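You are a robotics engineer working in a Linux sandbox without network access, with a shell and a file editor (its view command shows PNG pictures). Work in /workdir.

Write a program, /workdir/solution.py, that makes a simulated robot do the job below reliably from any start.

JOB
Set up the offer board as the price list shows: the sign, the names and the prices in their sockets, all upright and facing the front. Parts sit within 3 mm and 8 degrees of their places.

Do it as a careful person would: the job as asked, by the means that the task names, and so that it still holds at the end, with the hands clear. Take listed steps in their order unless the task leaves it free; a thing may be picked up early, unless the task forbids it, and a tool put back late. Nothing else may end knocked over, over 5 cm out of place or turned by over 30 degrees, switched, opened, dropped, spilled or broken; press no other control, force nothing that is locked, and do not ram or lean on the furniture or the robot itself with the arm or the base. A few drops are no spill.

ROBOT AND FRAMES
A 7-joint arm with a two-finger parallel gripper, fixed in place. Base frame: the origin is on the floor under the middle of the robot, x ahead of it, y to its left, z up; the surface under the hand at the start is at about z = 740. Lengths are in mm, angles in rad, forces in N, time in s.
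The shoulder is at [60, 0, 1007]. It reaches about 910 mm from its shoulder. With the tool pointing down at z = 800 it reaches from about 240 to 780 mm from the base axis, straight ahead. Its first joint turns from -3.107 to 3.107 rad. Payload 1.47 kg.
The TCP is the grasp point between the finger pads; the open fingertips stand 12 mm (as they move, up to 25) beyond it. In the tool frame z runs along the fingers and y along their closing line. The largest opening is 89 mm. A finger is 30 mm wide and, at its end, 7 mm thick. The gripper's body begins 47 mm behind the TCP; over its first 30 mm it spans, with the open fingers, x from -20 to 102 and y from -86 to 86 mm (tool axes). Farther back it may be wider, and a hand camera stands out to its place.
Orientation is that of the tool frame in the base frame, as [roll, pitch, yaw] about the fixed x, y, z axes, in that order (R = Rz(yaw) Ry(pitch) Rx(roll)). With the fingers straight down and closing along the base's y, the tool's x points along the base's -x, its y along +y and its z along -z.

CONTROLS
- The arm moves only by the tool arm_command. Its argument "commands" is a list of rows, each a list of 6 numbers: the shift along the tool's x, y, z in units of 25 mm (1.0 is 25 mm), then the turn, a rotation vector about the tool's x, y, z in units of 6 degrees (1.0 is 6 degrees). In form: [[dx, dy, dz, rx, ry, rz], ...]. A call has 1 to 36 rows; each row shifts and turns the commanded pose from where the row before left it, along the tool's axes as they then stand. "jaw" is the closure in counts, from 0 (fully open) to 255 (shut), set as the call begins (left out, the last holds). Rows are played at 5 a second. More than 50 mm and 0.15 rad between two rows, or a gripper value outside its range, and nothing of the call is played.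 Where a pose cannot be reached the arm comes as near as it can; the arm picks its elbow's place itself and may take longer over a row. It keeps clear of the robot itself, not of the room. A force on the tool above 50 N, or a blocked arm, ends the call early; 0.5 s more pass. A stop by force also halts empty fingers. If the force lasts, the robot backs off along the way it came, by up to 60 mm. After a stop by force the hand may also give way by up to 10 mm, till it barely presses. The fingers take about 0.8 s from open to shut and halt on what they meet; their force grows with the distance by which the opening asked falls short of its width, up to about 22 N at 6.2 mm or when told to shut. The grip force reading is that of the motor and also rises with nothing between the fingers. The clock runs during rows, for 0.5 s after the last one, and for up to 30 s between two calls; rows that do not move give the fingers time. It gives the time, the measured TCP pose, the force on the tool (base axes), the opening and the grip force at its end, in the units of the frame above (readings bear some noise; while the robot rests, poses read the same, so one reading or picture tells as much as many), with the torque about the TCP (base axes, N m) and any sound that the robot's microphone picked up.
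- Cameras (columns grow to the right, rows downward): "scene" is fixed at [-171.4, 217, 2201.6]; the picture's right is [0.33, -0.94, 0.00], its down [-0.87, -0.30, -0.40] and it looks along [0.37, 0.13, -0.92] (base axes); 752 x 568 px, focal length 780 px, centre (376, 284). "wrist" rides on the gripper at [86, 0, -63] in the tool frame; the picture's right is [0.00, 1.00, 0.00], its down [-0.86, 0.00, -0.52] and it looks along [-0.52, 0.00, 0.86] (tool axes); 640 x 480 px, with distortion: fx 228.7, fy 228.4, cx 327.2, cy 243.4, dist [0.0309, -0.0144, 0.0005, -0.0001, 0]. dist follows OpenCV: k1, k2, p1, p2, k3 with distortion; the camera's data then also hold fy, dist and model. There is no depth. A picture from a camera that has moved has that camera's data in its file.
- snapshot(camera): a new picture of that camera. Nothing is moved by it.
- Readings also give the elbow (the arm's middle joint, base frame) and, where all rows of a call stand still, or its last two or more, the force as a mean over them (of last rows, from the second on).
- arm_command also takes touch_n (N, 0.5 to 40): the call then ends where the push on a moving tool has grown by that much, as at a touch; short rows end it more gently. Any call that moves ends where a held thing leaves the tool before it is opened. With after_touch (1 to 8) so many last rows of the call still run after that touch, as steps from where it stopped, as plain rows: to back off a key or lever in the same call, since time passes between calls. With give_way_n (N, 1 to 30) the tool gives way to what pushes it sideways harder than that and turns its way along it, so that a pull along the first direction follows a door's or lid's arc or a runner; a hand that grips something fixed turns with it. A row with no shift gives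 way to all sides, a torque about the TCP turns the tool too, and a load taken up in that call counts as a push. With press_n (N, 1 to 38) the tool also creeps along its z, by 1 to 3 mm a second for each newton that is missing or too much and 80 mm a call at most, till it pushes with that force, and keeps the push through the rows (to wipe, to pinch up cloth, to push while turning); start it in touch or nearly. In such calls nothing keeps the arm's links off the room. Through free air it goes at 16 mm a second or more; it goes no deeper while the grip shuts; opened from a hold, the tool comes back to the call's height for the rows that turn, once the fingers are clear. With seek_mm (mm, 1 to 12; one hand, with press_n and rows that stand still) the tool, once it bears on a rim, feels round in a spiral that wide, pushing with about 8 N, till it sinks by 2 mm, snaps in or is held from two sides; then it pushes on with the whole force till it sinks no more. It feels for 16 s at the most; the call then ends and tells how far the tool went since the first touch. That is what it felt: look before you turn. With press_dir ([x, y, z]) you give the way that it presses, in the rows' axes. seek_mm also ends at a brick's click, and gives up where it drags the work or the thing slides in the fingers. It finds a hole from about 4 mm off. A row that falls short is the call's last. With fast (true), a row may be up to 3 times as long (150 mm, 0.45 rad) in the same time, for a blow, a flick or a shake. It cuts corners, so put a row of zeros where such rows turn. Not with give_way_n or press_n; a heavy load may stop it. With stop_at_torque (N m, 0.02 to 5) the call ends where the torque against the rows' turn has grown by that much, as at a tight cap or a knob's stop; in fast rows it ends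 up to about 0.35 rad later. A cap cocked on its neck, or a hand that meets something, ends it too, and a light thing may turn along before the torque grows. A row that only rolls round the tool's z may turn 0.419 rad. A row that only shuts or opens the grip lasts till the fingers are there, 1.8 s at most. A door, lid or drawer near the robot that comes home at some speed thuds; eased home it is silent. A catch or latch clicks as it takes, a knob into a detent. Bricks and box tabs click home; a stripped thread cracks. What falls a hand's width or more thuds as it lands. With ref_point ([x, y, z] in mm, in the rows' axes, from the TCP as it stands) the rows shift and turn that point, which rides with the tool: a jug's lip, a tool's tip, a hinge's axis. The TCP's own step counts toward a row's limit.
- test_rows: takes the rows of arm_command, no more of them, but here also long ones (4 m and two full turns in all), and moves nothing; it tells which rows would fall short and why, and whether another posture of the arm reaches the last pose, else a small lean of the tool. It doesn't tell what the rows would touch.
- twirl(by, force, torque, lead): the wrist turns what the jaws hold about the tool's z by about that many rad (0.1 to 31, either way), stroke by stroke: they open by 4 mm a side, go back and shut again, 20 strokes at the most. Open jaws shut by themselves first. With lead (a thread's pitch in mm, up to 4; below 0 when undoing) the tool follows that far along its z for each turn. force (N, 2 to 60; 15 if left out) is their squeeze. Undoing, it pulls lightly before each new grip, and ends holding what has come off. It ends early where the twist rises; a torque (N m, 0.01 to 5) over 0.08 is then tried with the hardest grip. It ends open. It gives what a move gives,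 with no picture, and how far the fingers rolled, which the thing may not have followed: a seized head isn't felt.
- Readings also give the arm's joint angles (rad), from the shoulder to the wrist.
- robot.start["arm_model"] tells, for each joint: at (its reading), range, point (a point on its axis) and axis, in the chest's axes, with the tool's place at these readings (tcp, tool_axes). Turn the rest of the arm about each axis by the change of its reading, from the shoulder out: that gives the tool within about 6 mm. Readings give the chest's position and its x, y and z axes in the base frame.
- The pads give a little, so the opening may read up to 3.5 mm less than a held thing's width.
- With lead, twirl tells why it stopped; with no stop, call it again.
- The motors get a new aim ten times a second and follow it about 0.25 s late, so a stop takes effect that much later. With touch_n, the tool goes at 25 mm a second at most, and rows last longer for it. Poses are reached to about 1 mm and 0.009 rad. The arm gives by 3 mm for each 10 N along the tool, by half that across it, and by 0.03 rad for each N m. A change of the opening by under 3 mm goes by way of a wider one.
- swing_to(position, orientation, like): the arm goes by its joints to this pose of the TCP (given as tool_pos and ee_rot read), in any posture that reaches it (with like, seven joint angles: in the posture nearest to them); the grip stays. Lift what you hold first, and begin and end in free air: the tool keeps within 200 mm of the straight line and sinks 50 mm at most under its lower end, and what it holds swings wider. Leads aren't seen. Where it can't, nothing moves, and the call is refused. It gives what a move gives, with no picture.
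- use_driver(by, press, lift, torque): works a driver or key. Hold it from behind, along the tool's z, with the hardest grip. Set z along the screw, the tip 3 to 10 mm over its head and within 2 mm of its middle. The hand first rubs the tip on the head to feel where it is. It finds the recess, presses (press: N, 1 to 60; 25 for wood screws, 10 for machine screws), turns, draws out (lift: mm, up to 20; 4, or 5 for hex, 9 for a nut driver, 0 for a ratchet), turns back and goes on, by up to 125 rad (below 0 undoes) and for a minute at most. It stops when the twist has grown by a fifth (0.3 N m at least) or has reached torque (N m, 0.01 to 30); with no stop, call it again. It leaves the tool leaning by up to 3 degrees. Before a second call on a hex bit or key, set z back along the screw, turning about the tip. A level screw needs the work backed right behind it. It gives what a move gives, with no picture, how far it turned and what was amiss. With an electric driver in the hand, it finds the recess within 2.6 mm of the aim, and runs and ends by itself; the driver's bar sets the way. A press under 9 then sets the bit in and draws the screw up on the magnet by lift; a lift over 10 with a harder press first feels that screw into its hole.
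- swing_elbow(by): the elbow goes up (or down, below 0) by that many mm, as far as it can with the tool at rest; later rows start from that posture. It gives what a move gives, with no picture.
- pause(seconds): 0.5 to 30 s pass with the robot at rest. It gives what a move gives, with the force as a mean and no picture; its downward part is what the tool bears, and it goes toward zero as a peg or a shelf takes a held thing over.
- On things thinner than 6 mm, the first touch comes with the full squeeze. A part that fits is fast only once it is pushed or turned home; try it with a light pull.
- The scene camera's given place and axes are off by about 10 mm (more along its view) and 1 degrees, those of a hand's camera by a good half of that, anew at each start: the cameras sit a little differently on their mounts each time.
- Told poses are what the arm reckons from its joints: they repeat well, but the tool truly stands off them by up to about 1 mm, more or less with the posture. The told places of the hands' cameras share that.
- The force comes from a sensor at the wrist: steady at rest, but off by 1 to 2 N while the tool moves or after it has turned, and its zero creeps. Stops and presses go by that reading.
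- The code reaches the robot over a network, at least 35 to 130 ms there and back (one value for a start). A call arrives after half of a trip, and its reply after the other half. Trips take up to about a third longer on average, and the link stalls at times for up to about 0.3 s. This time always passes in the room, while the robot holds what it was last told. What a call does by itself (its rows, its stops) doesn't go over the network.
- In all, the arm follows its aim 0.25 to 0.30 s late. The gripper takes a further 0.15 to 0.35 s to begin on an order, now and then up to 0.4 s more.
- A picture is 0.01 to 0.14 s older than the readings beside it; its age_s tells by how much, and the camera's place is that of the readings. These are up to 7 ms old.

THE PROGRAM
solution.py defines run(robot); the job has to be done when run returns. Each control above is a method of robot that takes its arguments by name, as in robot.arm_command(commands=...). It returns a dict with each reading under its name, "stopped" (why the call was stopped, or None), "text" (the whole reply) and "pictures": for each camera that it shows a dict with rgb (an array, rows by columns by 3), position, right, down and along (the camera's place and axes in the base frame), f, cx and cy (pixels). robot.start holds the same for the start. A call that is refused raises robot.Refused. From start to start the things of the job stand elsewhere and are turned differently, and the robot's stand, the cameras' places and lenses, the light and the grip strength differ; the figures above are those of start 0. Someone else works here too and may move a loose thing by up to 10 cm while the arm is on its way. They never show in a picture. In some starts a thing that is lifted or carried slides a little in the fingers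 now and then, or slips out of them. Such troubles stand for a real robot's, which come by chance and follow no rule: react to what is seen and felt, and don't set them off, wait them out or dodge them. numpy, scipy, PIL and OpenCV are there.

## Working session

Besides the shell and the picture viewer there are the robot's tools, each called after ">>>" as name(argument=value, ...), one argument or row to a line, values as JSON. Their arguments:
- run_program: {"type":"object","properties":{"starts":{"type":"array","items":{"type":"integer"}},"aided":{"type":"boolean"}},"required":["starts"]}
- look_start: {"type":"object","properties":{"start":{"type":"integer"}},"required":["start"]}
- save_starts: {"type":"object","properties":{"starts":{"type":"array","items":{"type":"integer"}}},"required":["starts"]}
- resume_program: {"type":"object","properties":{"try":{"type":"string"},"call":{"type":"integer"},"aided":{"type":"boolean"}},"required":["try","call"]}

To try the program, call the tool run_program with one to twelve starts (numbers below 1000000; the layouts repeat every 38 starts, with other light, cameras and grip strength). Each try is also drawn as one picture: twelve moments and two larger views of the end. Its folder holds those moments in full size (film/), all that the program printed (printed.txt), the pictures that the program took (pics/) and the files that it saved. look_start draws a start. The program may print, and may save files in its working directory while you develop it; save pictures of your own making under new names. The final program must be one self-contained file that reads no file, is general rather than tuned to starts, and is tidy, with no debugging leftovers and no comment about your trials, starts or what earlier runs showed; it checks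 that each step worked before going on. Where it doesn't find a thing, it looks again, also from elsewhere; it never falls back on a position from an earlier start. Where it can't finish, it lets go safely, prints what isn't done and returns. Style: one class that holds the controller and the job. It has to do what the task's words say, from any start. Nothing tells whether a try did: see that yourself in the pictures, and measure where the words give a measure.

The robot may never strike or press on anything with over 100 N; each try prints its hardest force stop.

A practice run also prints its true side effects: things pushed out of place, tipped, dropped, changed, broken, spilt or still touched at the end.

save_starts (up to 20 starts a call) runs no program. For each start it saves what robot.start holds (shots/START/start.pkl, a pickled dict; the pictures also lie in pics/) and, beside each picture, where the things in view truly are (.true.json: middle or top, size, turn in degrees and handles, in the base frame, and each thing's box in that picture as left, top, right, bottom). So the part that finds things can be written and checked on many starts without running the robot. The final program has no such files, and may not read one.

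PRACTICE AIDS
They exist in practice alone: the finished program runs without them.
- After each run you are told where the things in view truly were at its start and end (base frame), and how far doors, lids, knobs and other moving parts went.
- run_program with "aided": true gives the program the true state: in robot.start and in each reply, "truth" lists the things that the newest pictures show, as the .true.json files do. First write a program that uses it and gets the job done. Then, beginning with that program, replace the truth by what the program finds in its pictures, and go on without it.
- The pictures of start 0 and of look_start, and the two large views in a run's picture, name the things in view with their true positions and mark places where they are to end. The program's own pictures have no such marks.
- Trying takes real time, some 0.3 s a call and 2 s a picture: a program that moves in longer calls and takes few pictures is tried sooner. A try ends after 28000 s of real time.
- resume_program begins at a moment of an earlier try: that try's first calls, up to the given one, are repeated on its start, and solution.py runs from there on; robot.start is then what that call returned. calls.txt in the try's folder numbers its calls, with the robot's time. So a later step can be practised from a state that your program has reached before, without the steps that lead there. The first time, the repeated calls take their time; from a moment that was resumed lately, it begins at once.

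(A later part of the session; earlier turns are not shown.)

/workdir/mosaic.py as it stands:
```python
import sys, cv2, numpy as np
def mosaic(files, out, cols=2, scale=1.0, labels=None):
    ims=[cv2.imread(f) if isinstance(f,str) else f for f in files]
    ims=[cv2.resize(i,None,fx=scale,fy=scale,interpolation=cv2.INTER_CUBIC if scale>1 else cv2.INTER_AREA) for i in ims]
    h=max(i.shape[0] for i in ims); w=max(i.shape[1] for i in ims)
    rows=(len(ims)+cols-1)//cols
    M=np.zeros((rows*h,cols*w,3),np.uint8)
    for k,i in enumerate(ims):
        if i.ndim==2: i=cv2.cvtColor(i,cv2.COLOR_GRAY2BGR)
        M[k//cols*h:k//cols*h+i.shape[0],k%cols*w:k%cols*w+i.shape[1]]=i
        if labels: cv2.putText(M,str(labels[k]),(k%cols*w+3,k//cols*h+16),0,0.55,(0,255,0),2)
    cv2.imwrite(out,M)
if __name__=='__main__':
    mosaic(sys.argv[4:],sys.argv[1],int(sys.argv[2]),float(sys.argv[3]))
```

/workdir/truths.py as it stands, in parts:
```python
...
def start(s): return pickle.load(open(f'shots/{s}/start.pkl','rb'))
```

View /workdir/tmp/a.png

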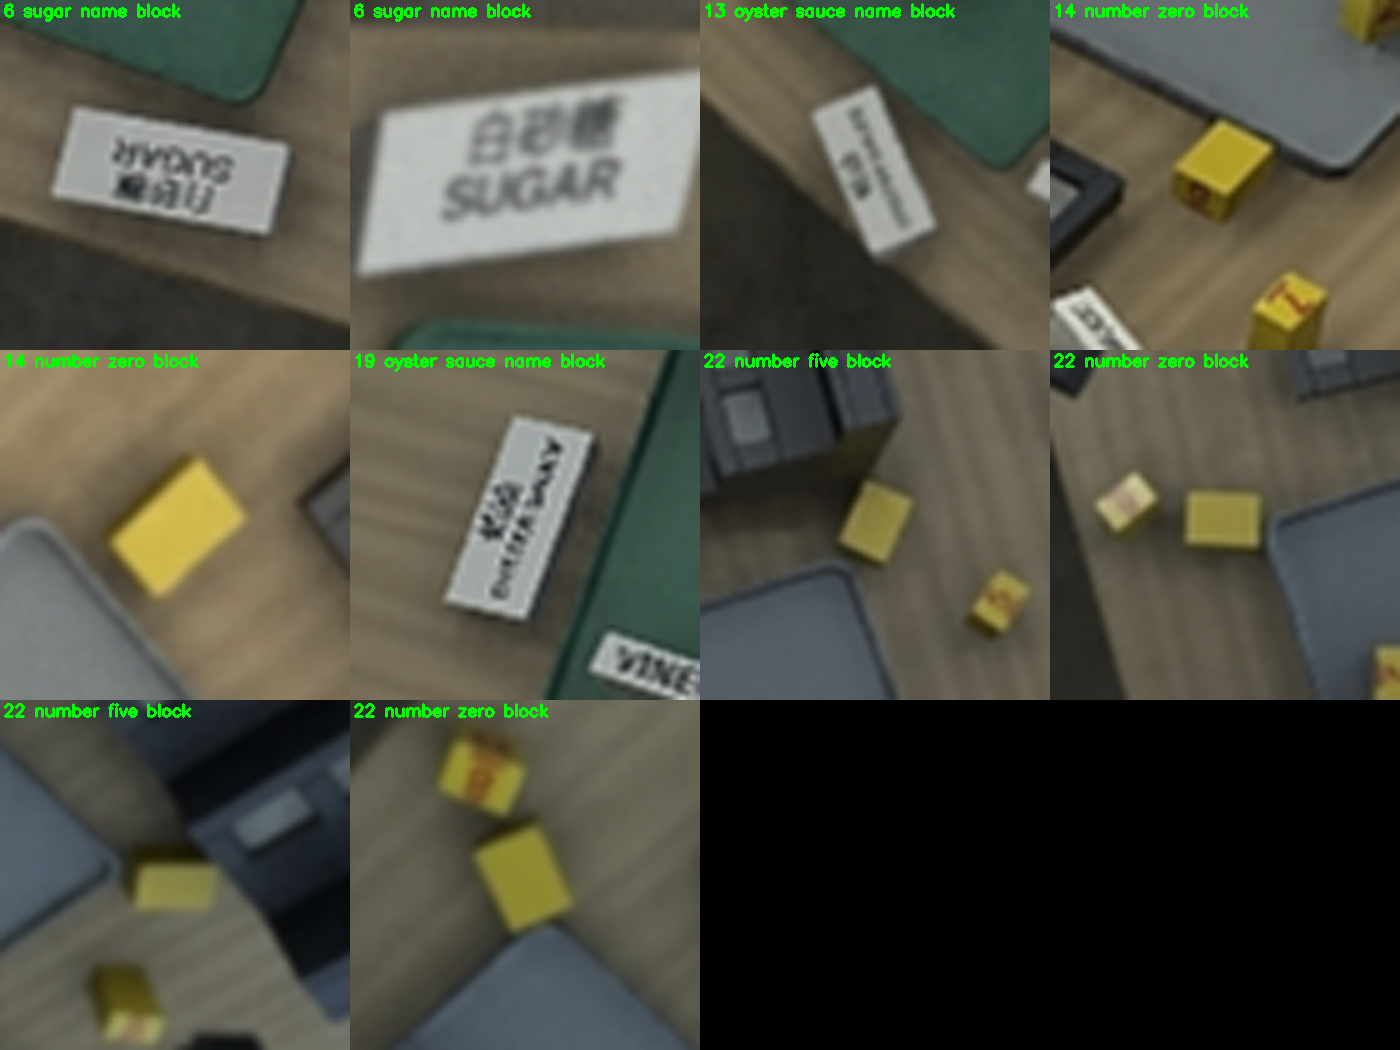

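View /workdir/runs/003_start22/pics/000_scene.png

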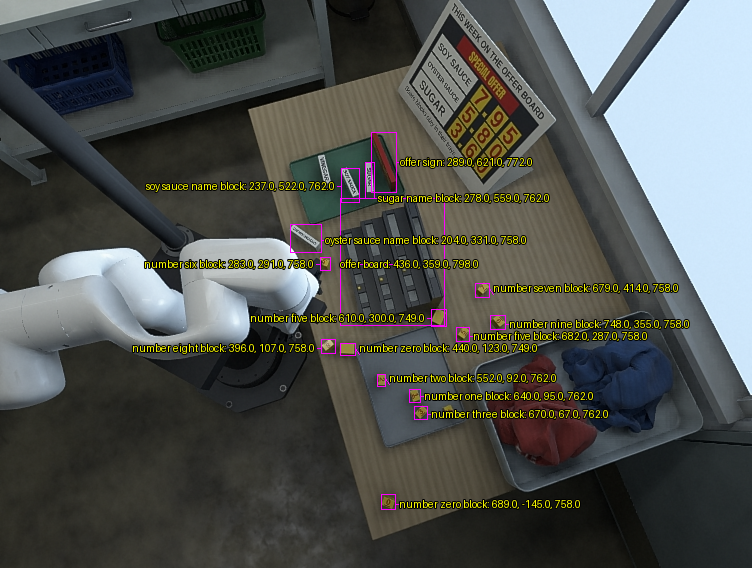

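```bash
cd /workdir; cat > solution.py <<'E'
import numpy as np, pickle, time
from scipy.spatial.transform import Rotation as Rot
def R_of(yaw, tilt=0):
    # tool x (camera side) points to yaw; tilt>0 raises the camera side
    return Rot.from_euler('z',yaw,degrees=True).as_matrix()@np.diag([1.,-1,-1])@Rot.from_euler('y',tilt,degrees=True).as_matrix()
def run(robot):
    log=[]
    T=robot.start['truth']
    print(T if not isinstance(T,list) else len(T))
    def look(p,R,tag):
        t=time.time()
        try:
            r=robot.swing_to(position=[float(v) for v in p],orientation=Rot.from_matrix(R).as_euler('xyz').tolist())
        except robot.Refused as e:
            print('refused',tag,e); return
        t1=time.time()
        s=robot.snapshot(camera='wrist')
        print(tag,r['tool_pos'],r['joint angles'],r['time'],round(t1-t,2),round(time.time()-t1,2))
        if not log: print(r['text']); print(s['text']); print(list(s))
        log.append((tag,r,s))
    b=np.array([414,400,0.])
    for yaw in (225,135,45,-45):
        look(b+[0,0,960],R_of(yaw),f'board{yaw}')
    for yaw in (135,-45):
        look(b+[0,0,900],R_of(yaw,-20),f'boardlow{yaw}')
    look([380,200,900],R_of(180),'d')
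    for p,y in (([416,138],18),([275,241],101),([350,175],150),([190,337],-47)):
        look(p+[850],R_of(y-90,0),'dig')
        look(p+[840],R_of(y-90,-25),'dig')
    r=robot.arm_command(commands=[[0,0,-1,0,0,0]]*4,jaw=255)
    print(r['text'],list(r['pictures']))
    r=robot.test_rows(commands=[[0,0,-40,0,0,0]])
    print(r)
    log.append(('shut',None,robot.snapshot(camera='wrist')))
    log.append(('shut',None,robot.snapshot(camera='scene')))
    pickle.dump(log,open('log.pkl','wb'))
E
```

```text
(no output)
```

>>> run_program(
  starts=[0],
  aided=true,
)

```text
start 0: the program ran to its end; ended at 43 s after 34 calls; force stops 0; side effects: none; picture: runs/004_start0/film.png
truly, at the start (base frame, mm): offer board middle [414.0, 400.0, 798.0], turned -45.0 degrees; offer sign middle [264.0, 646.0, 772.0], turned -45.0 degrees; soy sauce name block middle [245.0, 561.0, 762.0], turned 66.0 degrees; number seven block middle [416.0, 138.0, 758.0], turned 18.0 degrees; number nine block middle [275.0, 241.0, 758.0], turned 101.0 degrees; number five block middle [382.0, 220.0, 758.0], turned 97.0 degrees; oyster sauce name block middle [190.0, 337.0, 758.0], turned -47.0 degrees; number five block middle [811.0, 73.0, 758.0], turned -56.0 degrees; number eight block middle [693.0, 459.0, 758.0], turned -178.0 degrees; number zero block middle [350.0, 175.0, 758.0], turned 150.0 degrees; sugar name block middle [349.0, 662.0, 758.0], turned -23.0 degrees; number three block middle [607.0, 422.0, 758.0], turned -156.0 degrees; number six block middle [501.0, 268.0, 758.0], turned 53.0 degrees; number zero block middle [702.0, -38.0, 758.0], turned 78.0 degrees; number two block middle [530.0, 127.0, 762.0], turned -64.0 degrees; number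 one block middle [618.0, 132.0, 762.0], turned -44.0 degrees
truly, at the end (base frame, mm): offer board middle [414.0, 400.0, 798.0], turned -45.0 degrees; offer sign middle [264.0, 646.0, 772.0], turned -45.0 degrees; soy sauce name block middle [245.0, 561.0, 762.0], turned 66.0 degrees; number seven block middle [416.0, 138.0, 758.0], turned 18.0 degrees; number nine block middle [275.0, 241.0, 758.0], turned 101.0 degrees; number five block middle [382.0, 220.0, 758.0], turned 97.0 degrees; oyster sauce name block middle [190.0, 337.0, 758.0], turned -47.0 degrees; number five block middle [811.0, 73.0, 758.0], turned -56.0 degrees; number eight block middle [693.0, 459.0, 758.0], turned -178.0 degrees; number zero block middle [350.0, 175.0, 758.0], turned 150.0 degrees; sugar name block middle [349.0, 662.0, 758.0], turned -23.0 degrees; number three block middle [607.0, 422.0, 758.0], turned -156.0 degrees; number six block middle [501.0, 268.0, 758.0], turned 53.0 degrees; number zero block middle [702.0, -38.0, 758.0], turned 78.0 degrees; vinegar name block middle [129.0, 553.0, 762.0], turned -51.0 degrees; name tray middle [187.0, 569.0, 746.0], turned -45.0 degrees
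 (row 1: the arm would meet the robot's body; short by 676.0 mm and 0.0 rad; no clear posture reaches the last pose from here)", 'truth': [{'name': 'offer board', 'centre': [414.0, 400.0, 798.0], 'size': [260.0, 202.0, 116.0], 'yaw': -45.0, 'tilt': 0, 'foot_top_z': [740.0, 856.0]}, {'name': 'offer sign', 'centre': [264.0, 646.0, 772.0], 'size': [160.0, 14.0, 56.0], 'yaw': -45.0, 'tilt': 0, 'foot_top_z': [744.0, 800.0]}, {'name': 'soy sauce name block', 'centre': [245.0, 561.0, 762.0], 'size': [88.0, 18.0, 36.0], 'yaw': 66.0, 'tilt': 0, 'foot_top_z': [744.0, 780.0]}, {'name': 'number seven block', 'centre': [416.0, 138.0, 758.0], 'size': [26.0, 18.0, 36.0], 'yaw': 18.0, 'tilt': 0, 'foot_top_z': [740.0, 776.0]}, {'name': 'number nine block', 'centre': [275.0, 241.0, 758.0], 'size': [26.0, 18.0, 36.0], 'yaw': 101.0, 'tilt': 0, 'foot_top_z': [740.0, 776.0]}, {'name': 'number five block', 'centre': [382.0, 220.0, 758.0], 'size': [26.0, 18.0, 36.0], 'yaw': 97.0, 'tilt': 0, 'foot_top_z': [740.0, 776.0]}, {'name': 'oyster sauce name block', 'centre': [190.0, 337.0, 758.0], 'size': [88.0, 18.0, 36.0], 'yaw': -47.0, 'tilt': 0, 'foot_top_z': [740.0, 776.0]}, {'name': 'number five block', 'centre': [811.0, 73.0, 758.0], 'size': [26.0, 18.0, 36.0], 'yaw': -56.0, 'tilt': 0, 'foot_top_z': [740.0, 776.0]}, {'name': 'number eight block', 'centre': [693.0, 459.0, 758.0], 'size': [26.0, 18.0, 36.0], 'yaw': -178.0, 'tilt': 0, 'foot_top_z': [740.0, 776.0]}, {'name': 'number zero block', 'centre': [350.0, 175.0, 758.0], 'size': [26.0, 18.0, 36.0], 'yaw': 150.0, 'tilt': 0, 'foot_top_z': [740.0, 776.0]}, {'name': 'sugar name block', 'centre': [349.0, 662.0, 758.0], 'size': [88.0, 18.0, 36.0], 'yaw': -23.0, 'tilt': 0, 'foot_top_z': [740.0, 776.0]}, {'name': 'number three block', 'centre': [607.0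, 422.0, 758.0], 'size': [26.0, 18.0, 36.0], 'yaw': -156.0, 'tilt': 0, 'foot_top_z': [740.0, 776.0]}, {'name': 'number six block', 'centre': [501.0, 268.0, 758.0], 'size': [26.0, 18.0, 36.0], 'yaw': 53.0, 'tilt': 0, 'foot_top_z': [740.0, 776.0]}, {'name': 'number zero block', 'centre': [702.0, -38.0, 758.0], 'size': [26.0, 18.0, 36.0], 'yaw': 78.0, 'tilt': 0, 'foot_top_z': [740.0, 776.0]}, {'name': 'vinegar name block', 'centre': [129.0, 553.0, 762.0], 'size': [88.0, 18.0, 36.0], 'yaw': -51.0, 'tilt': 0, 'foot_top_z': [744.0, 780.0]}, {'name': 'name tray', 'centre': [187.0, 569.0, 746.0], 'size': [200.0, 280.0, 12.0], 'yaw': -45.0, 'tilt': 0, 'foot_top_z': [740.0, 752.0]}], 'pictures': {}}
```

```bash
cd /workdir; ls runs/004_start0 runs/004_start0/*/; cut -c1-400 runs/004_start0/printed.txt; head -8 runs/004_start0/calls.txt; python3 -c "
from mosaic import *
import pickle
L=pickle.load(open('runs/004_start0/log.pkl','rb'))
ims=[list(s['pictures'].values())[0]['rgb'][...,::-1].copy() for t,r,s in L]
mosaic(ims[:6],'tmp/a.png',3,1)
mosaic(ims[7:],'tmp/b.png',3,1)
"
```

```text
runs/004_start0:
calls.txt
film
film.png
log.pkl
pics
printed.txt
solution.py

runs/004_start0/film/:
00_0s.png
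01_7s.png
02_7s.png
03_13s.png
04_22s.png
05_28s.png
06_28s.png
07_35s.png
08_41s.png
09_43s.png
10_43s.png
11_43s.png

runs/004_start0/pics/:
000_scene.json
000_scene.png
000_wrist.json
000_wrist.png
002_wrist.json
002_wrist.png
004_wrist.json
004_wrist.png
007_wrist.json
007_wrist.png
009_wrist.json
009_wrist.png
012_wrist.json
012_wrist.png
014_wrist.json
014_wrist.png
017_wrist.json
017_wrist.png
019_wrist.json
019_wrist.png
022_wrist.json
022_wrist.png
024_wrist.json
024_wrist.png
026_wrist.json
026_wrist.png
029_wrist.json
029_wrist.png
031_wrist.json
031_wrist.png
033_wrist.json
033_wrist.png
036_wrist.json
036_wrist.png
039_wrist.json
039_wrist.png
040_scene.json
040_scene.png
16
board225 [414.2, 400.3, 960.7] [-0.093, 0.421, 1.101, 1.77, -0.401, 1.201, -2.805] 2.0 1.79 1.53
time: 2.0
tool_pos: [414.2, 400.3, 960.7]
ee_rot: [-3.14, 0.0, -2.354]
ft_force: [0.0, -0.5, -0.3]
torque: [0.08, -0.02, -0.01]
grip_width: 88.8
finger_force: 0.1
joint angles: [-0.093, 0.421, 1.101, 1.77, -0.401, 1.201, -2.805]
elbow: [205.0, 33.9, 1265.2]
chest position: [0.0, -0.1, 1007.0]
chest axes: [[1.0, 0.0, 0.0], [0.0, 1.0, 0.0], [0.0, 0.0, 1.0]]
taken
['stopped', 'text', 'taken', 'truth', 'pictures']
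board135 [413.4, 400.5, 960.3] [0.707, 0.218, 0.155, 1.792, -0.038, 1.129, -1.48] 4.4 1.96 1.53
board45 [414.0, 400.1, 960.1] [1.316, 0.25, -0.52, 1.785, 0.134, 1.141, -0.033] 6.9 1.86 3.19
board-45 [414.0, 400.2, 959.9] [1.421, 0.267, -0.641, 1.787, 0.175, 1.143, 1.508] 9.6 1.89 1.42
boardlow135 [413.5, 400.0, 899.8] [0.515, 0.374, 0.529, 1.819, -0.578, 1.155, -1.058] 13.3 2.9 1.64
boardlow-45 [413.6, 399.6, 900.1] [0.939, 0.305, -0.246, 1.88, 0.494, 1.051, 1.223] 16.8 2.87 1.71
d [380.1, 199.7, 900.3] [0.834, -0.232, -0.271, 2.482, -0.08, 0.881, -2.519] 21.9 3.86 1.58
dig [416.3, 138.2, 849.8] [-1.138, -0.881, 1.421, 2.443, 0.995, 1.145, 0.892] 26.6 3.15 1.19
dig [416.3, 138.1, 839.1] [-0.429, -0.017, 0.6, 2.484, 0.611, 0.841, 0.976] 28.4 1.47 1.55
dig [275.8, 240.2, 850.8] [0.201, -0.382, 0.668, 2.714, 0.339, 0.759, 0.389] 30.8 1.99 1.92
dig [274.3, 241.2, 840.5] [0.386, 0.014, 0.323, 2.405, 0.232, 1.119, 0.374] 32.9 1.31 3.49
dig [349.8, 175.3, 850.1] [0.712, -0.253, -0.173, 2.674, -0.063, 0.717, -0.456] 34.9 1.16 1.72
dig [350.2, 175.2, 840.1] [0.737, 0.08, -0.091, 2.321, -0.173, 1.152, -0.298] 36.2 1.29 1.94
dig [189.3, 337.0, 849.5] [1.651, -0.188, -0.454, 2.597, -0.124, 0.717, -2.594] 39.7 2.64 1.38
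dig [190.2, 337.0, 840.0] [1.225, -0.281, -0.068, 2.864, -0.916, 0.236, -1.876] 41.5 1.33 1.58
time: 43.1
tool_pos: [158.1, 308.4, 930.3]
ee_rot: [-3.137, 0.438, -2.388]
ft_force: [0.5, -0.4, -0.5]
torque: [0.07, 0.03, 0.02]
grip_width: 0.0
finger_force: 17.5
joint angles: [1.489, -0.749, -0.113, 2.89, -0.531, 0.709, -2.143]
elbow: [53.0, -160.9, 1256.9]
joints allow a turn about the tool's z of: [5.934, -1.396]
chest position: [0.0, -0.1, 1007.0]
chest axes: [[1.0, 0.0, 0.0], [0.0, 1.0, 0.0], [0.0, 0.0, 1.0]] []
{'stopped': None, 'text': "would fall short: row 1 (row 1: the arm would meet the robot's body; short by 676.0 mm and 0.0 rad; no clear posture reaches the last pose from here)", 'would fall short': "row 1 (row 1: the arm would meet the robot's body; short by 676.0 mm and 0.0 rad; no clear posture reaches the last pose from here)", 'truth': [{'name': 'offer board', 'centre': [414.0, 400.0, 798.0],
1 2.0 s swing_to
2 2.1 s snapshot
3 4.4 s swing_to
4 4.5 s snapshot
5 6.9 s swing_to
6 7.0 s snapshot
7 9.6 s swing_to
8 9.7 s snapshot
```

View /workdir/tmp/a.png

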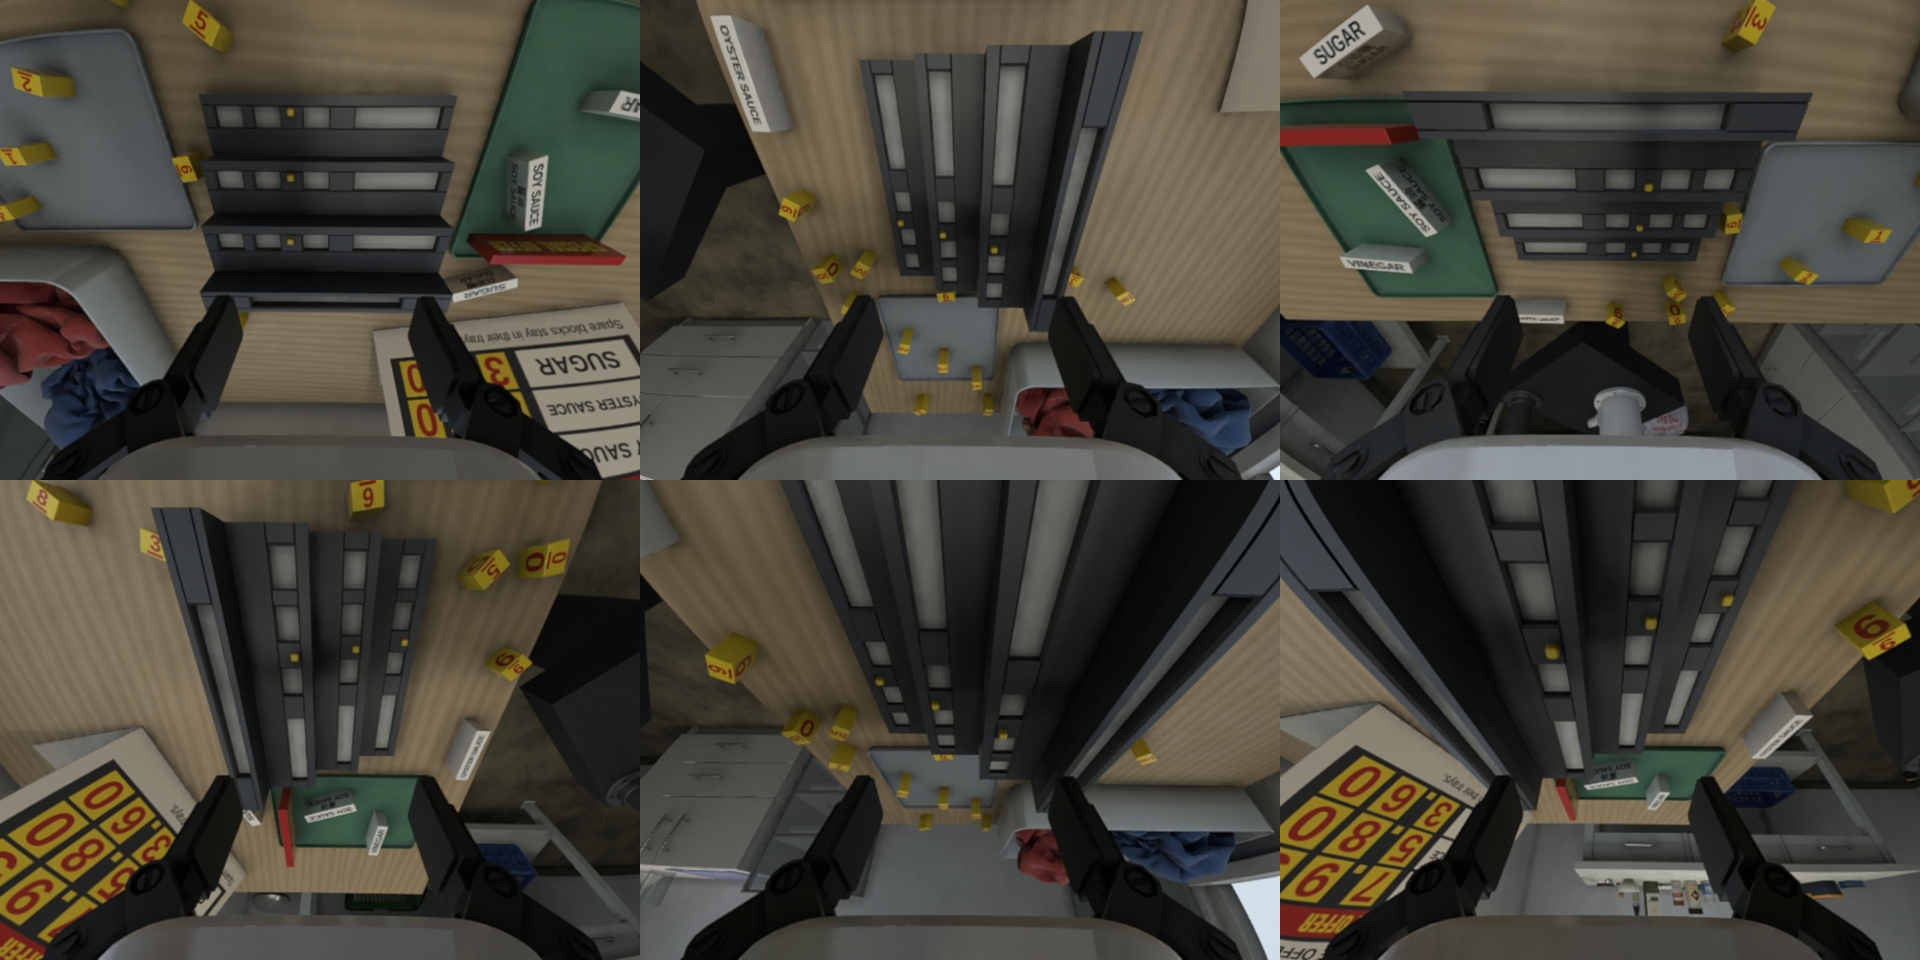

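View /workdir/tmp/b.png

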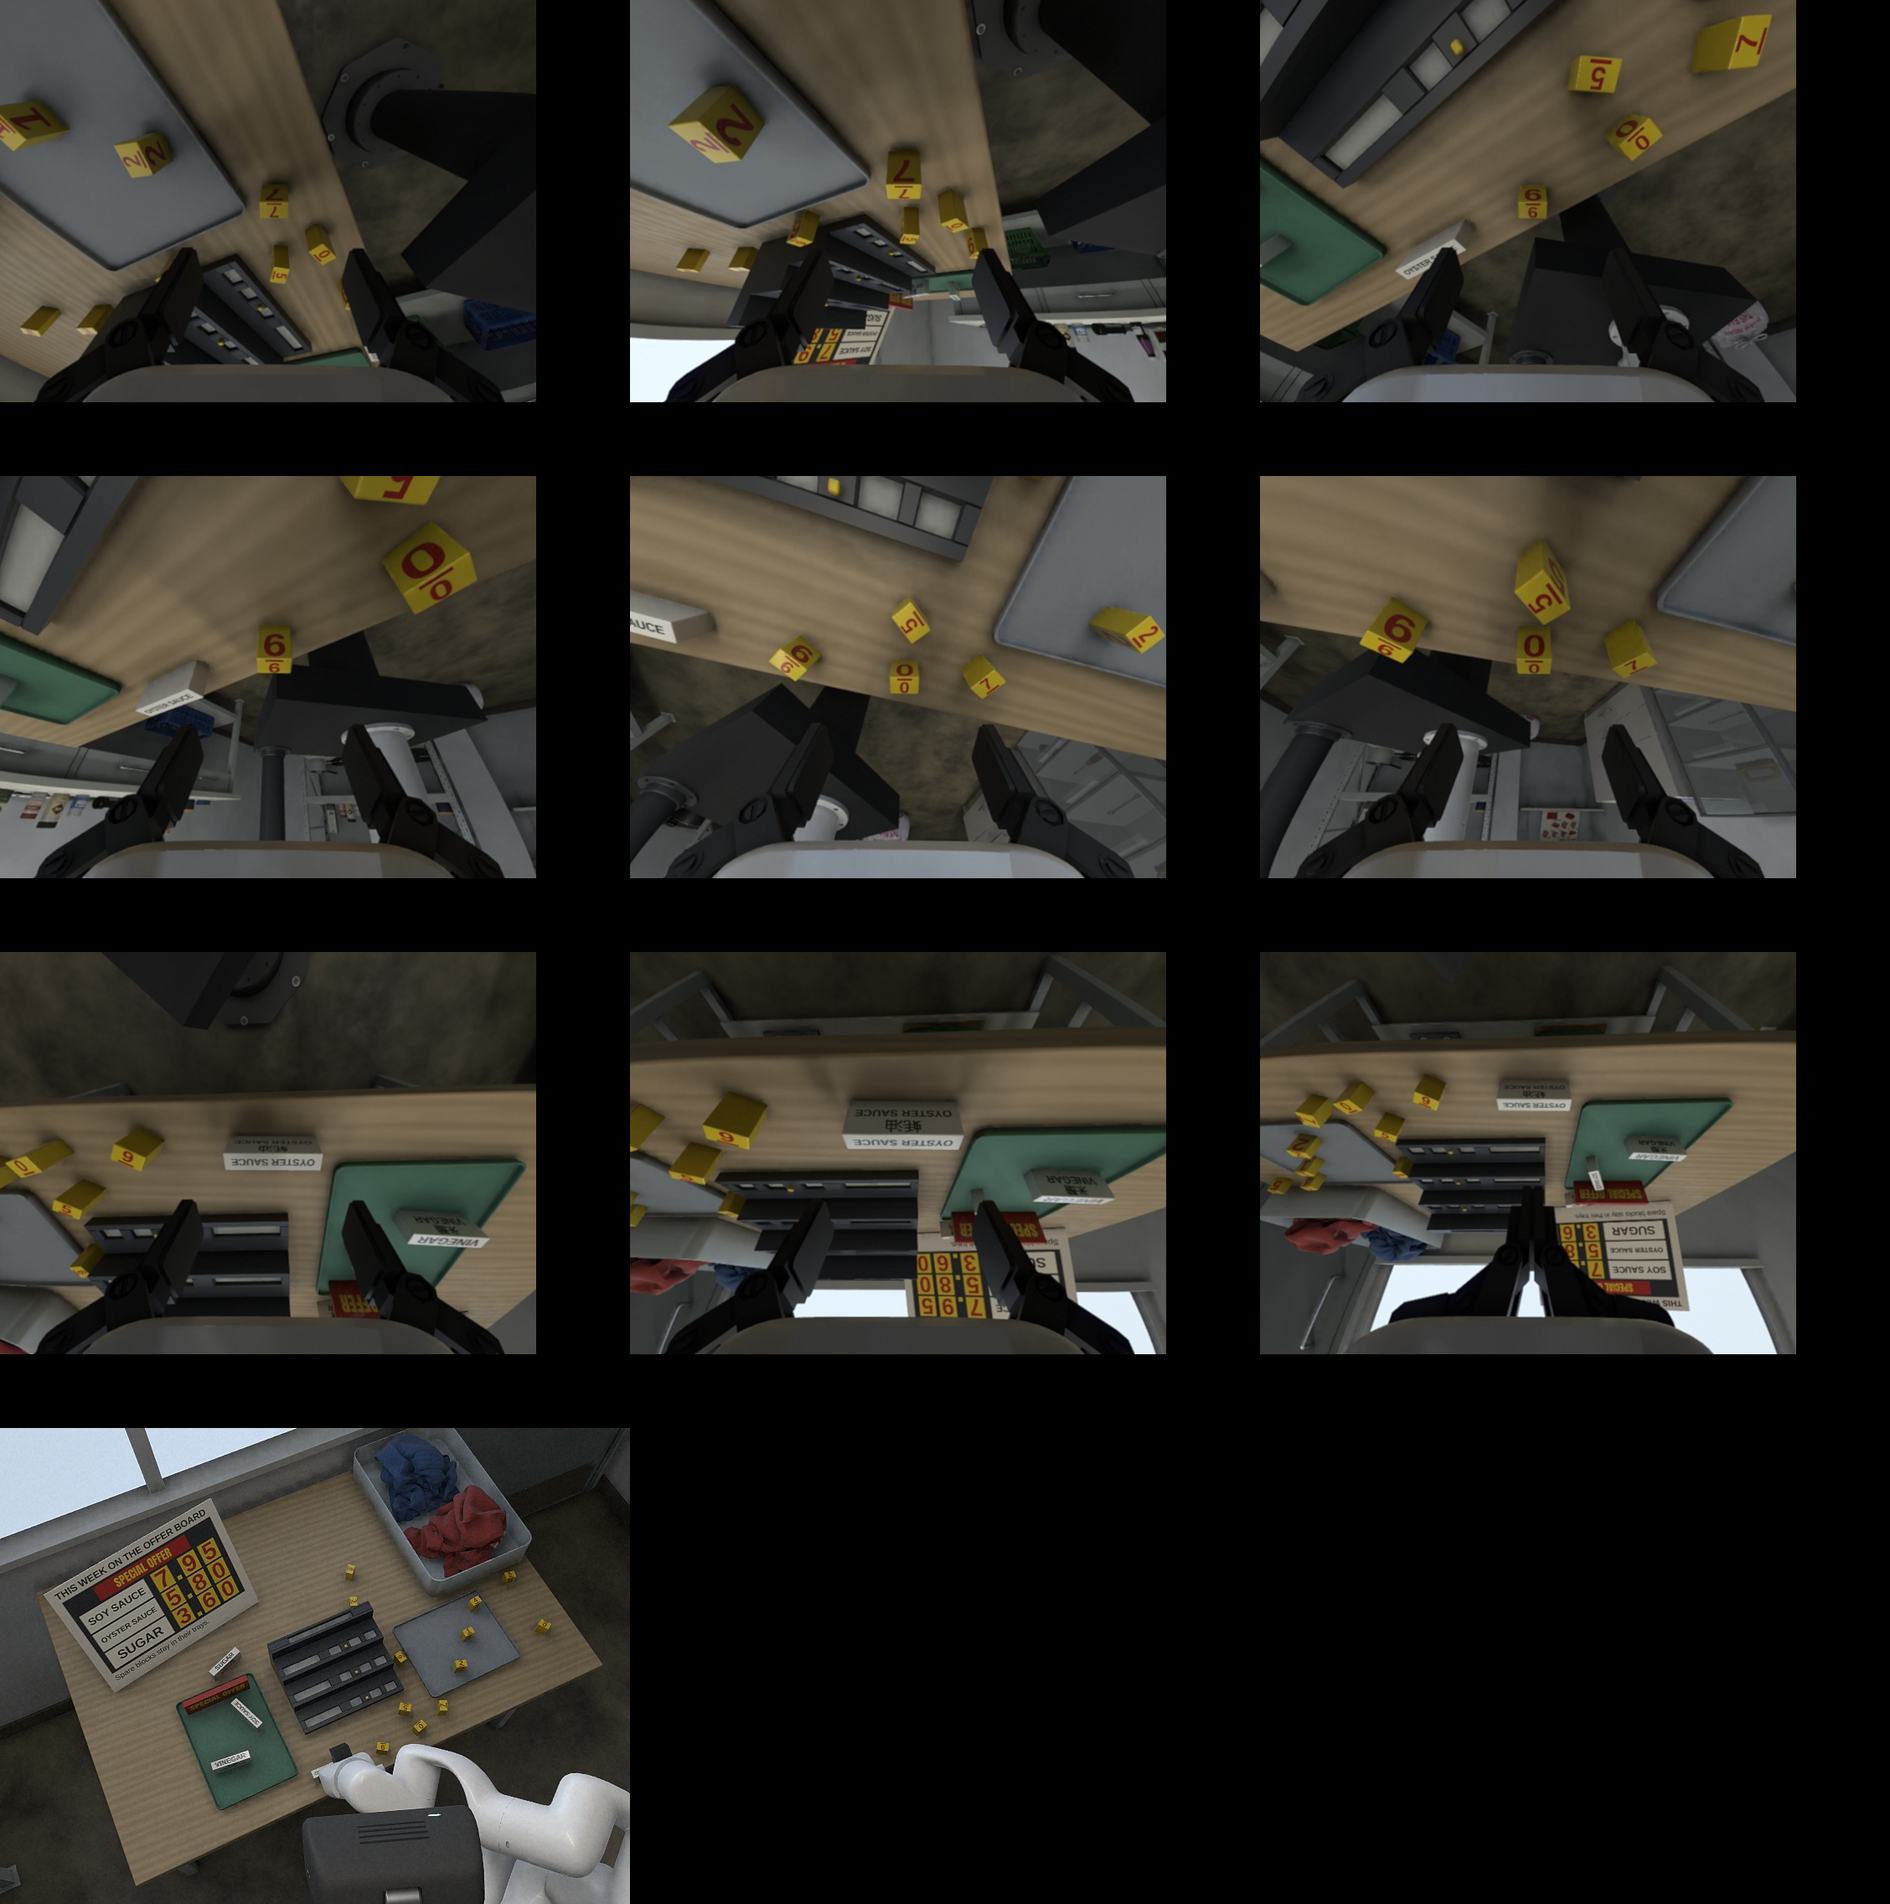

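```bash
cd /workdir; python3 -c "
from mosaic import *
import pickle
L=pickle.load(open('runs/004_start0/log.pkl','rb'))
ims=[list(s['pictures'].values())[0]['rgb'][...,::-1].copy() for t,r,s in L]
g=lambda i:(255*(i/255.)**0.55).astype(np.uint8)
mosaic([g(ims[5][0:320,120:480]),g(ims[9][0:320,0:360]),g(ims[3][10:330,130:490]),g(ims[2][70:390,110:470])],'tmp/a.png',2,2.6)
print({k:v for k,v in L[0][2]['pictures']['wrist'].items() if k!='rgb'})
"
```

```text
{'position': array([ 353. ,  339. , 1024.2]), 'right': array([-0.7077,  0.7065, -0.0012]), 'down': array([0.6048, 0.6067, 0.5159]), 'along': array([ 0.3652,  0.3645, -0.8566]), 'f': 228.7, 'cx': 327.2, 'cy': 243.4, 'fy': 228.4, 'dist': array([ 0.0309, -0.0144,  0.0005, -0.0001,  0.    ]), 'model': 'radial', 'age_s': 0.12}
```

View /workdir/tmp/a.png

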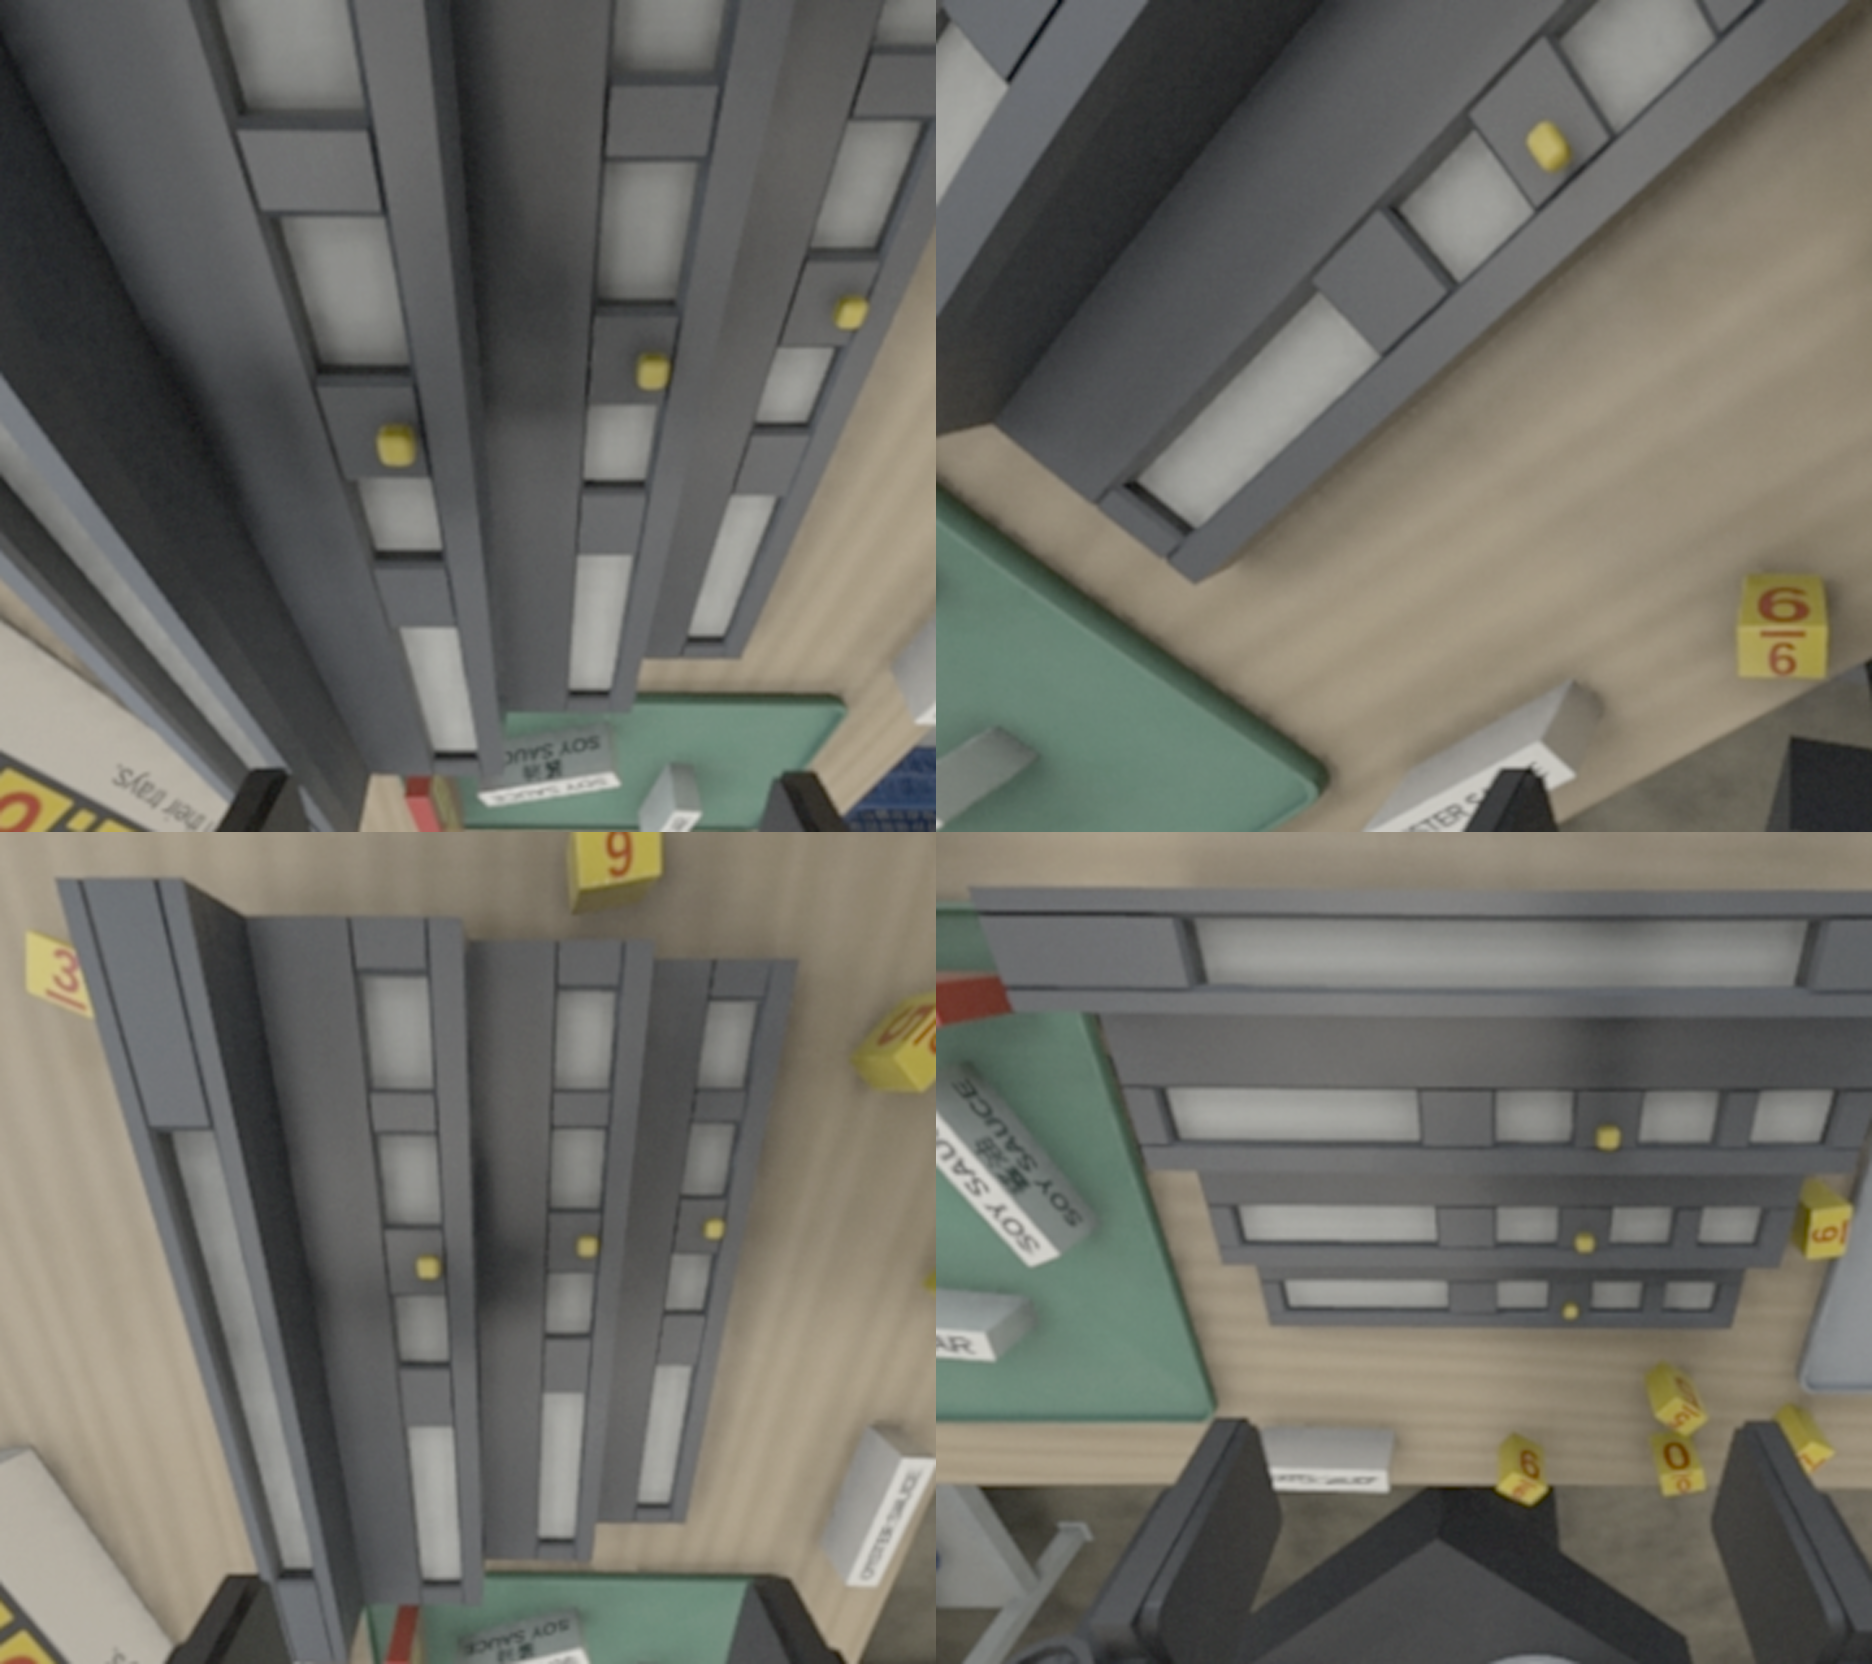

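```bash
cd /workdir; cat > geo.py <<'E'
import numpy as np, cv2, pickle
from scipy.spatial.transform import Rotation as Rot
from scipy.optimize import least_squares
def rv(v): return Rot.from_rotvec(v).as_matrix()
def orth(M):
    u,s,vt=np.linalg.svd(M); return u@vt
class Cam:
    def __init__(s,pic,corr=None):
        s.rgb=pic['rgb']; s.R0=orth(np.array([pic['right'],pic['down'],pic['along']]).T); s.p0=np.array(pic['position'],float)
        s.K=np.array([[pic['f'],0,pic['cx']],[0,pic.get('fy',pic['f']),pic['cy']],[0,0,1.]]); s.d=np.array(pic.get('dist',np.zeros(5)),float)
        s.set(np.zeros(6) if corr is None else corr)
    def set(s,c):
        s.p=s.p0+s.R0@c[:3]; s.R=s.R0@rv(c[3:6]); return s
    def norm(s,P):
        q=(np.asarray(P,float)-s.p)@s.R; return q[...,:2]/q[...,2:]
    def proj(s,P):
        n=s.norm(P); x,y=n[...,0],n[...,1]; r=x*x+y*y; k1,k2,p1,p2,k3=s.d
        g=1+r*(k1+r*(k2+r*k3))
        return np.stack([(x*g+2*p1*x*y+p2*(r+2*x*x))*s.K[0,0]+s.K[0,2],(y*g+p1*(r+2*y*y)+2*p2*x*y)*s.K[1,1]+s.K[1,2]],-1)
    def und(s,px):
        return cv2.undistortPointsIter(np.asarray(px,float).reshape(-1,1,2),s.K,s.d,None,None,(3,40,1e-9)).reshape(-1,2)
    def ray(s,px):
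        n=s.und(px); d=np.c_[n,np.ones(len(n))]@s.R.T; return d/np.linalg.norm(d,axis=1)[:,None]
    def plane(s,px,z):
        d=s.ray(px); return s.p+d*((z-s.p[2])/d[:,2])[:,None]
    def rect(s,o,ex,ey,w,h,res,interp=cv2.INTER_CUBIC):
        u=(np.arange(int(w/res))+.5)*res-w/2; v=h/2-(np.arange(int(h/res))+.5)*res
        P=o+u[None,:,None]*ex+v[:,None,None]*ey
        m=s.proj(P).astype(np.float32)
        return cv2.remap(s.rgb,m[...,0],m[...,1],interp)
def tri(cams,pxs):
    A=np.zeros((3,3));b=np.zeros(3)
    for c,p in zip(cams,pxs):
        d=c.ray([p])[0]; M=np.eye(3)-np.outer(d,d); A+=M; b+=M@c.p
    return np.linalg.solve(A,b)
E
cat > ba0.py <<'E'
from geo import *
L=pickle.load(open('runs/004_start0/log.pkl','rb'))
cams=[Cam(s['pictures']['wrist']) for t,r,s in L[:15]]
sift=cv2.SIFT_create(contrastThreshold=0.015,enable_precise_upscale=True)
F=[]
for c in cams:
    g=cv2.cvtColor(c.rgb,cv2.COLOR_RGB2GRAY); g=(255*(g/255.)**.6).astype(np.uint8)
    m=np.full(g.shape,255,np.uint8); m[290:]=0
    k,d=sift.detectAndCompute(g,m); F.append((np.array([a.pt for a in k]),d))
M=[]
for i in range(len(cams)):
    for j in range(i):
        for a,b in cv2.BFMatcher().knnMatch(F[i][1],F[j][1],k=2):
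            if a.distance<0.75*b.distance: M.append((i,j,*cams[i].und([F[i][0][a.queryIdx]])[0],*cams[j].und([F[j][0][a.trainIdx]])[0]))
M=np.array(M); I=M[:,0].astype(int);J=M[:,1].astype(int)
def res(x):
    for c in cams: c.set(x)
    R=np.array([c.R for c in cams]);p=np.array([c.p for c in cams])
    a=np.einsum('nij,nj->ni',R[I],np.c_[M[:,2:4],np.ones(len(M))]);b=np.einsum('nij,nj->ni',R[J],np.c_[M[:,4:6],np.ones(len(M))])
    a/=np.linalg.norm(a,axis=1)[:,None];b/=np.linalg.norm(b,axis=1)[:,None]
    t=p[I]-p[J]; t/=np.linalg.norm(t,axis=1)[:,None]
    e=np.sum(np.cross(a,b)*t,1); return 228*e/np.sqrt(np.sum(np.cross(a,t)**2,1)+np.sum(np.cross(b,t)**2,1))
x=np.zeros(6); print(len(M),np.median(abs(res(x))))
for fs in (3,1,.4):
    o=least_squares(res,x,loss='cauchy',f_scale=fs,x_scale=[1,1,1,.01,.01,.01]); x=o.x
    print(x.round(4),np.median(abs(res(x))),(abs(res(x))<1).sum())
np.save('tmp/corr0.npy',x)
E
python3 ba0.py
```

```text
2730 30.91141492756247
[ 1.39740e+00 -8.77000e-01 -1.17213e+01  2.30000e-03 -3.00000e-03
 -3.70000e-03] 30.378274931600934 458
[ 1.34600e+00 -9.36300e-01 -1.08872e+01  4.10000e-03 -3.10000e-03
 -3.80000e-03] 30.336316327044308 462
[ 1.52510e+00 -1.03500e+00 -1.07615e+01  4.00000e-03 -3.80000e-03
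 -4.30000e-03] 30.336531116620186 465
```

```bash
cd /workdir; cat > t1.py <<'E'
from geo import *
from mosaic import mosaic
L=pickle.load(open('runs/004_start0/log.pkl','rb'))
cams=[Cam(s['pictures']['wrist']) for t,r,s in L[:15]]
B=rv([0,0,-np.pi/4]); b0=np.array([414,400,740.])
# pegs clicked: front, mid, top row
pegs={0:[(290,112),(290,178),(290,242)],1:[(261,222),(302,235),(354,250)],2:[(354,254),(360,228),(368,187)],3:[(405,162),(356,170),(294,177)],4:[(240,201),(296,226),(363,254)],5:[(447,120),(370,143),(272,172)]}
def cen(c,p):
    a=c.rgb[p[1]-9:p[1]+10,p[0]-9:p[0]+10].astype(float); w=np.clip((a[...,0]+a[...,1])/2-a[...,2]-15,0,40); y,x=np.mgrid[-9:10,-9:10]
    return p[0]+(w*x).sum()/w.sum(),p[1]+(w*y).sum()/w.sum()
pegs={i:[cen(cams[i],p) for p in v] for i,v in pegs.items()}
def res(x):
    r=[]
    for i,v in pegs.items(): r.append(cams[i].set(x[:6]).proj(x[6:].reshape(3,3))-v)
    return np.r_[np.ravel(r),x[:3]/20]
P=np.array([tri([cams[i] for i in pegs],[pegs[i][k] for i in pegs]) for k in range(3)])
o=least_squares(res,np.r_[np.zeros(6),P.ravel()]); print(o.x[:6],np.std(o.fun)); print((o.x[6:].reshape(3,3)-b0)@B)
x=o.x[:6]; np.save('tmp/corr0.npy',x)
ims=[]
for i,z in ((0,20),(3,20),(2,80),(3,80),(2,116),(3,116)):
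    im=cams[i].set(x).rect(b0+[0,0,z],B[:,0],B[:,1],300,240,.5)[...,::-1]; im=(255*(im/255.)**.55).astype(np.uint8)
    for k in range(-140,141,20): cv2.line(im,(300+2*k,0),(300+2*k,8),(0,0,255))
    ims.append(im)
mosaic(ims,'tmp/a.png',3,1)
E
python3 t1.py
```

```text
[ 1.64172233e+00 -1.14790581e+00 -1.24603307e+01  4.42524120e-03
 -2.60582426e-03 -1.07683260e-02] 0.24731438125587307
[[ 38.92057211 -88.24167097  19.91567976]
 [ 38.56347999 -29.46316968  52.4198742 ]
 [ 38.27381151  29.29849509  84.6393111 ]]
```

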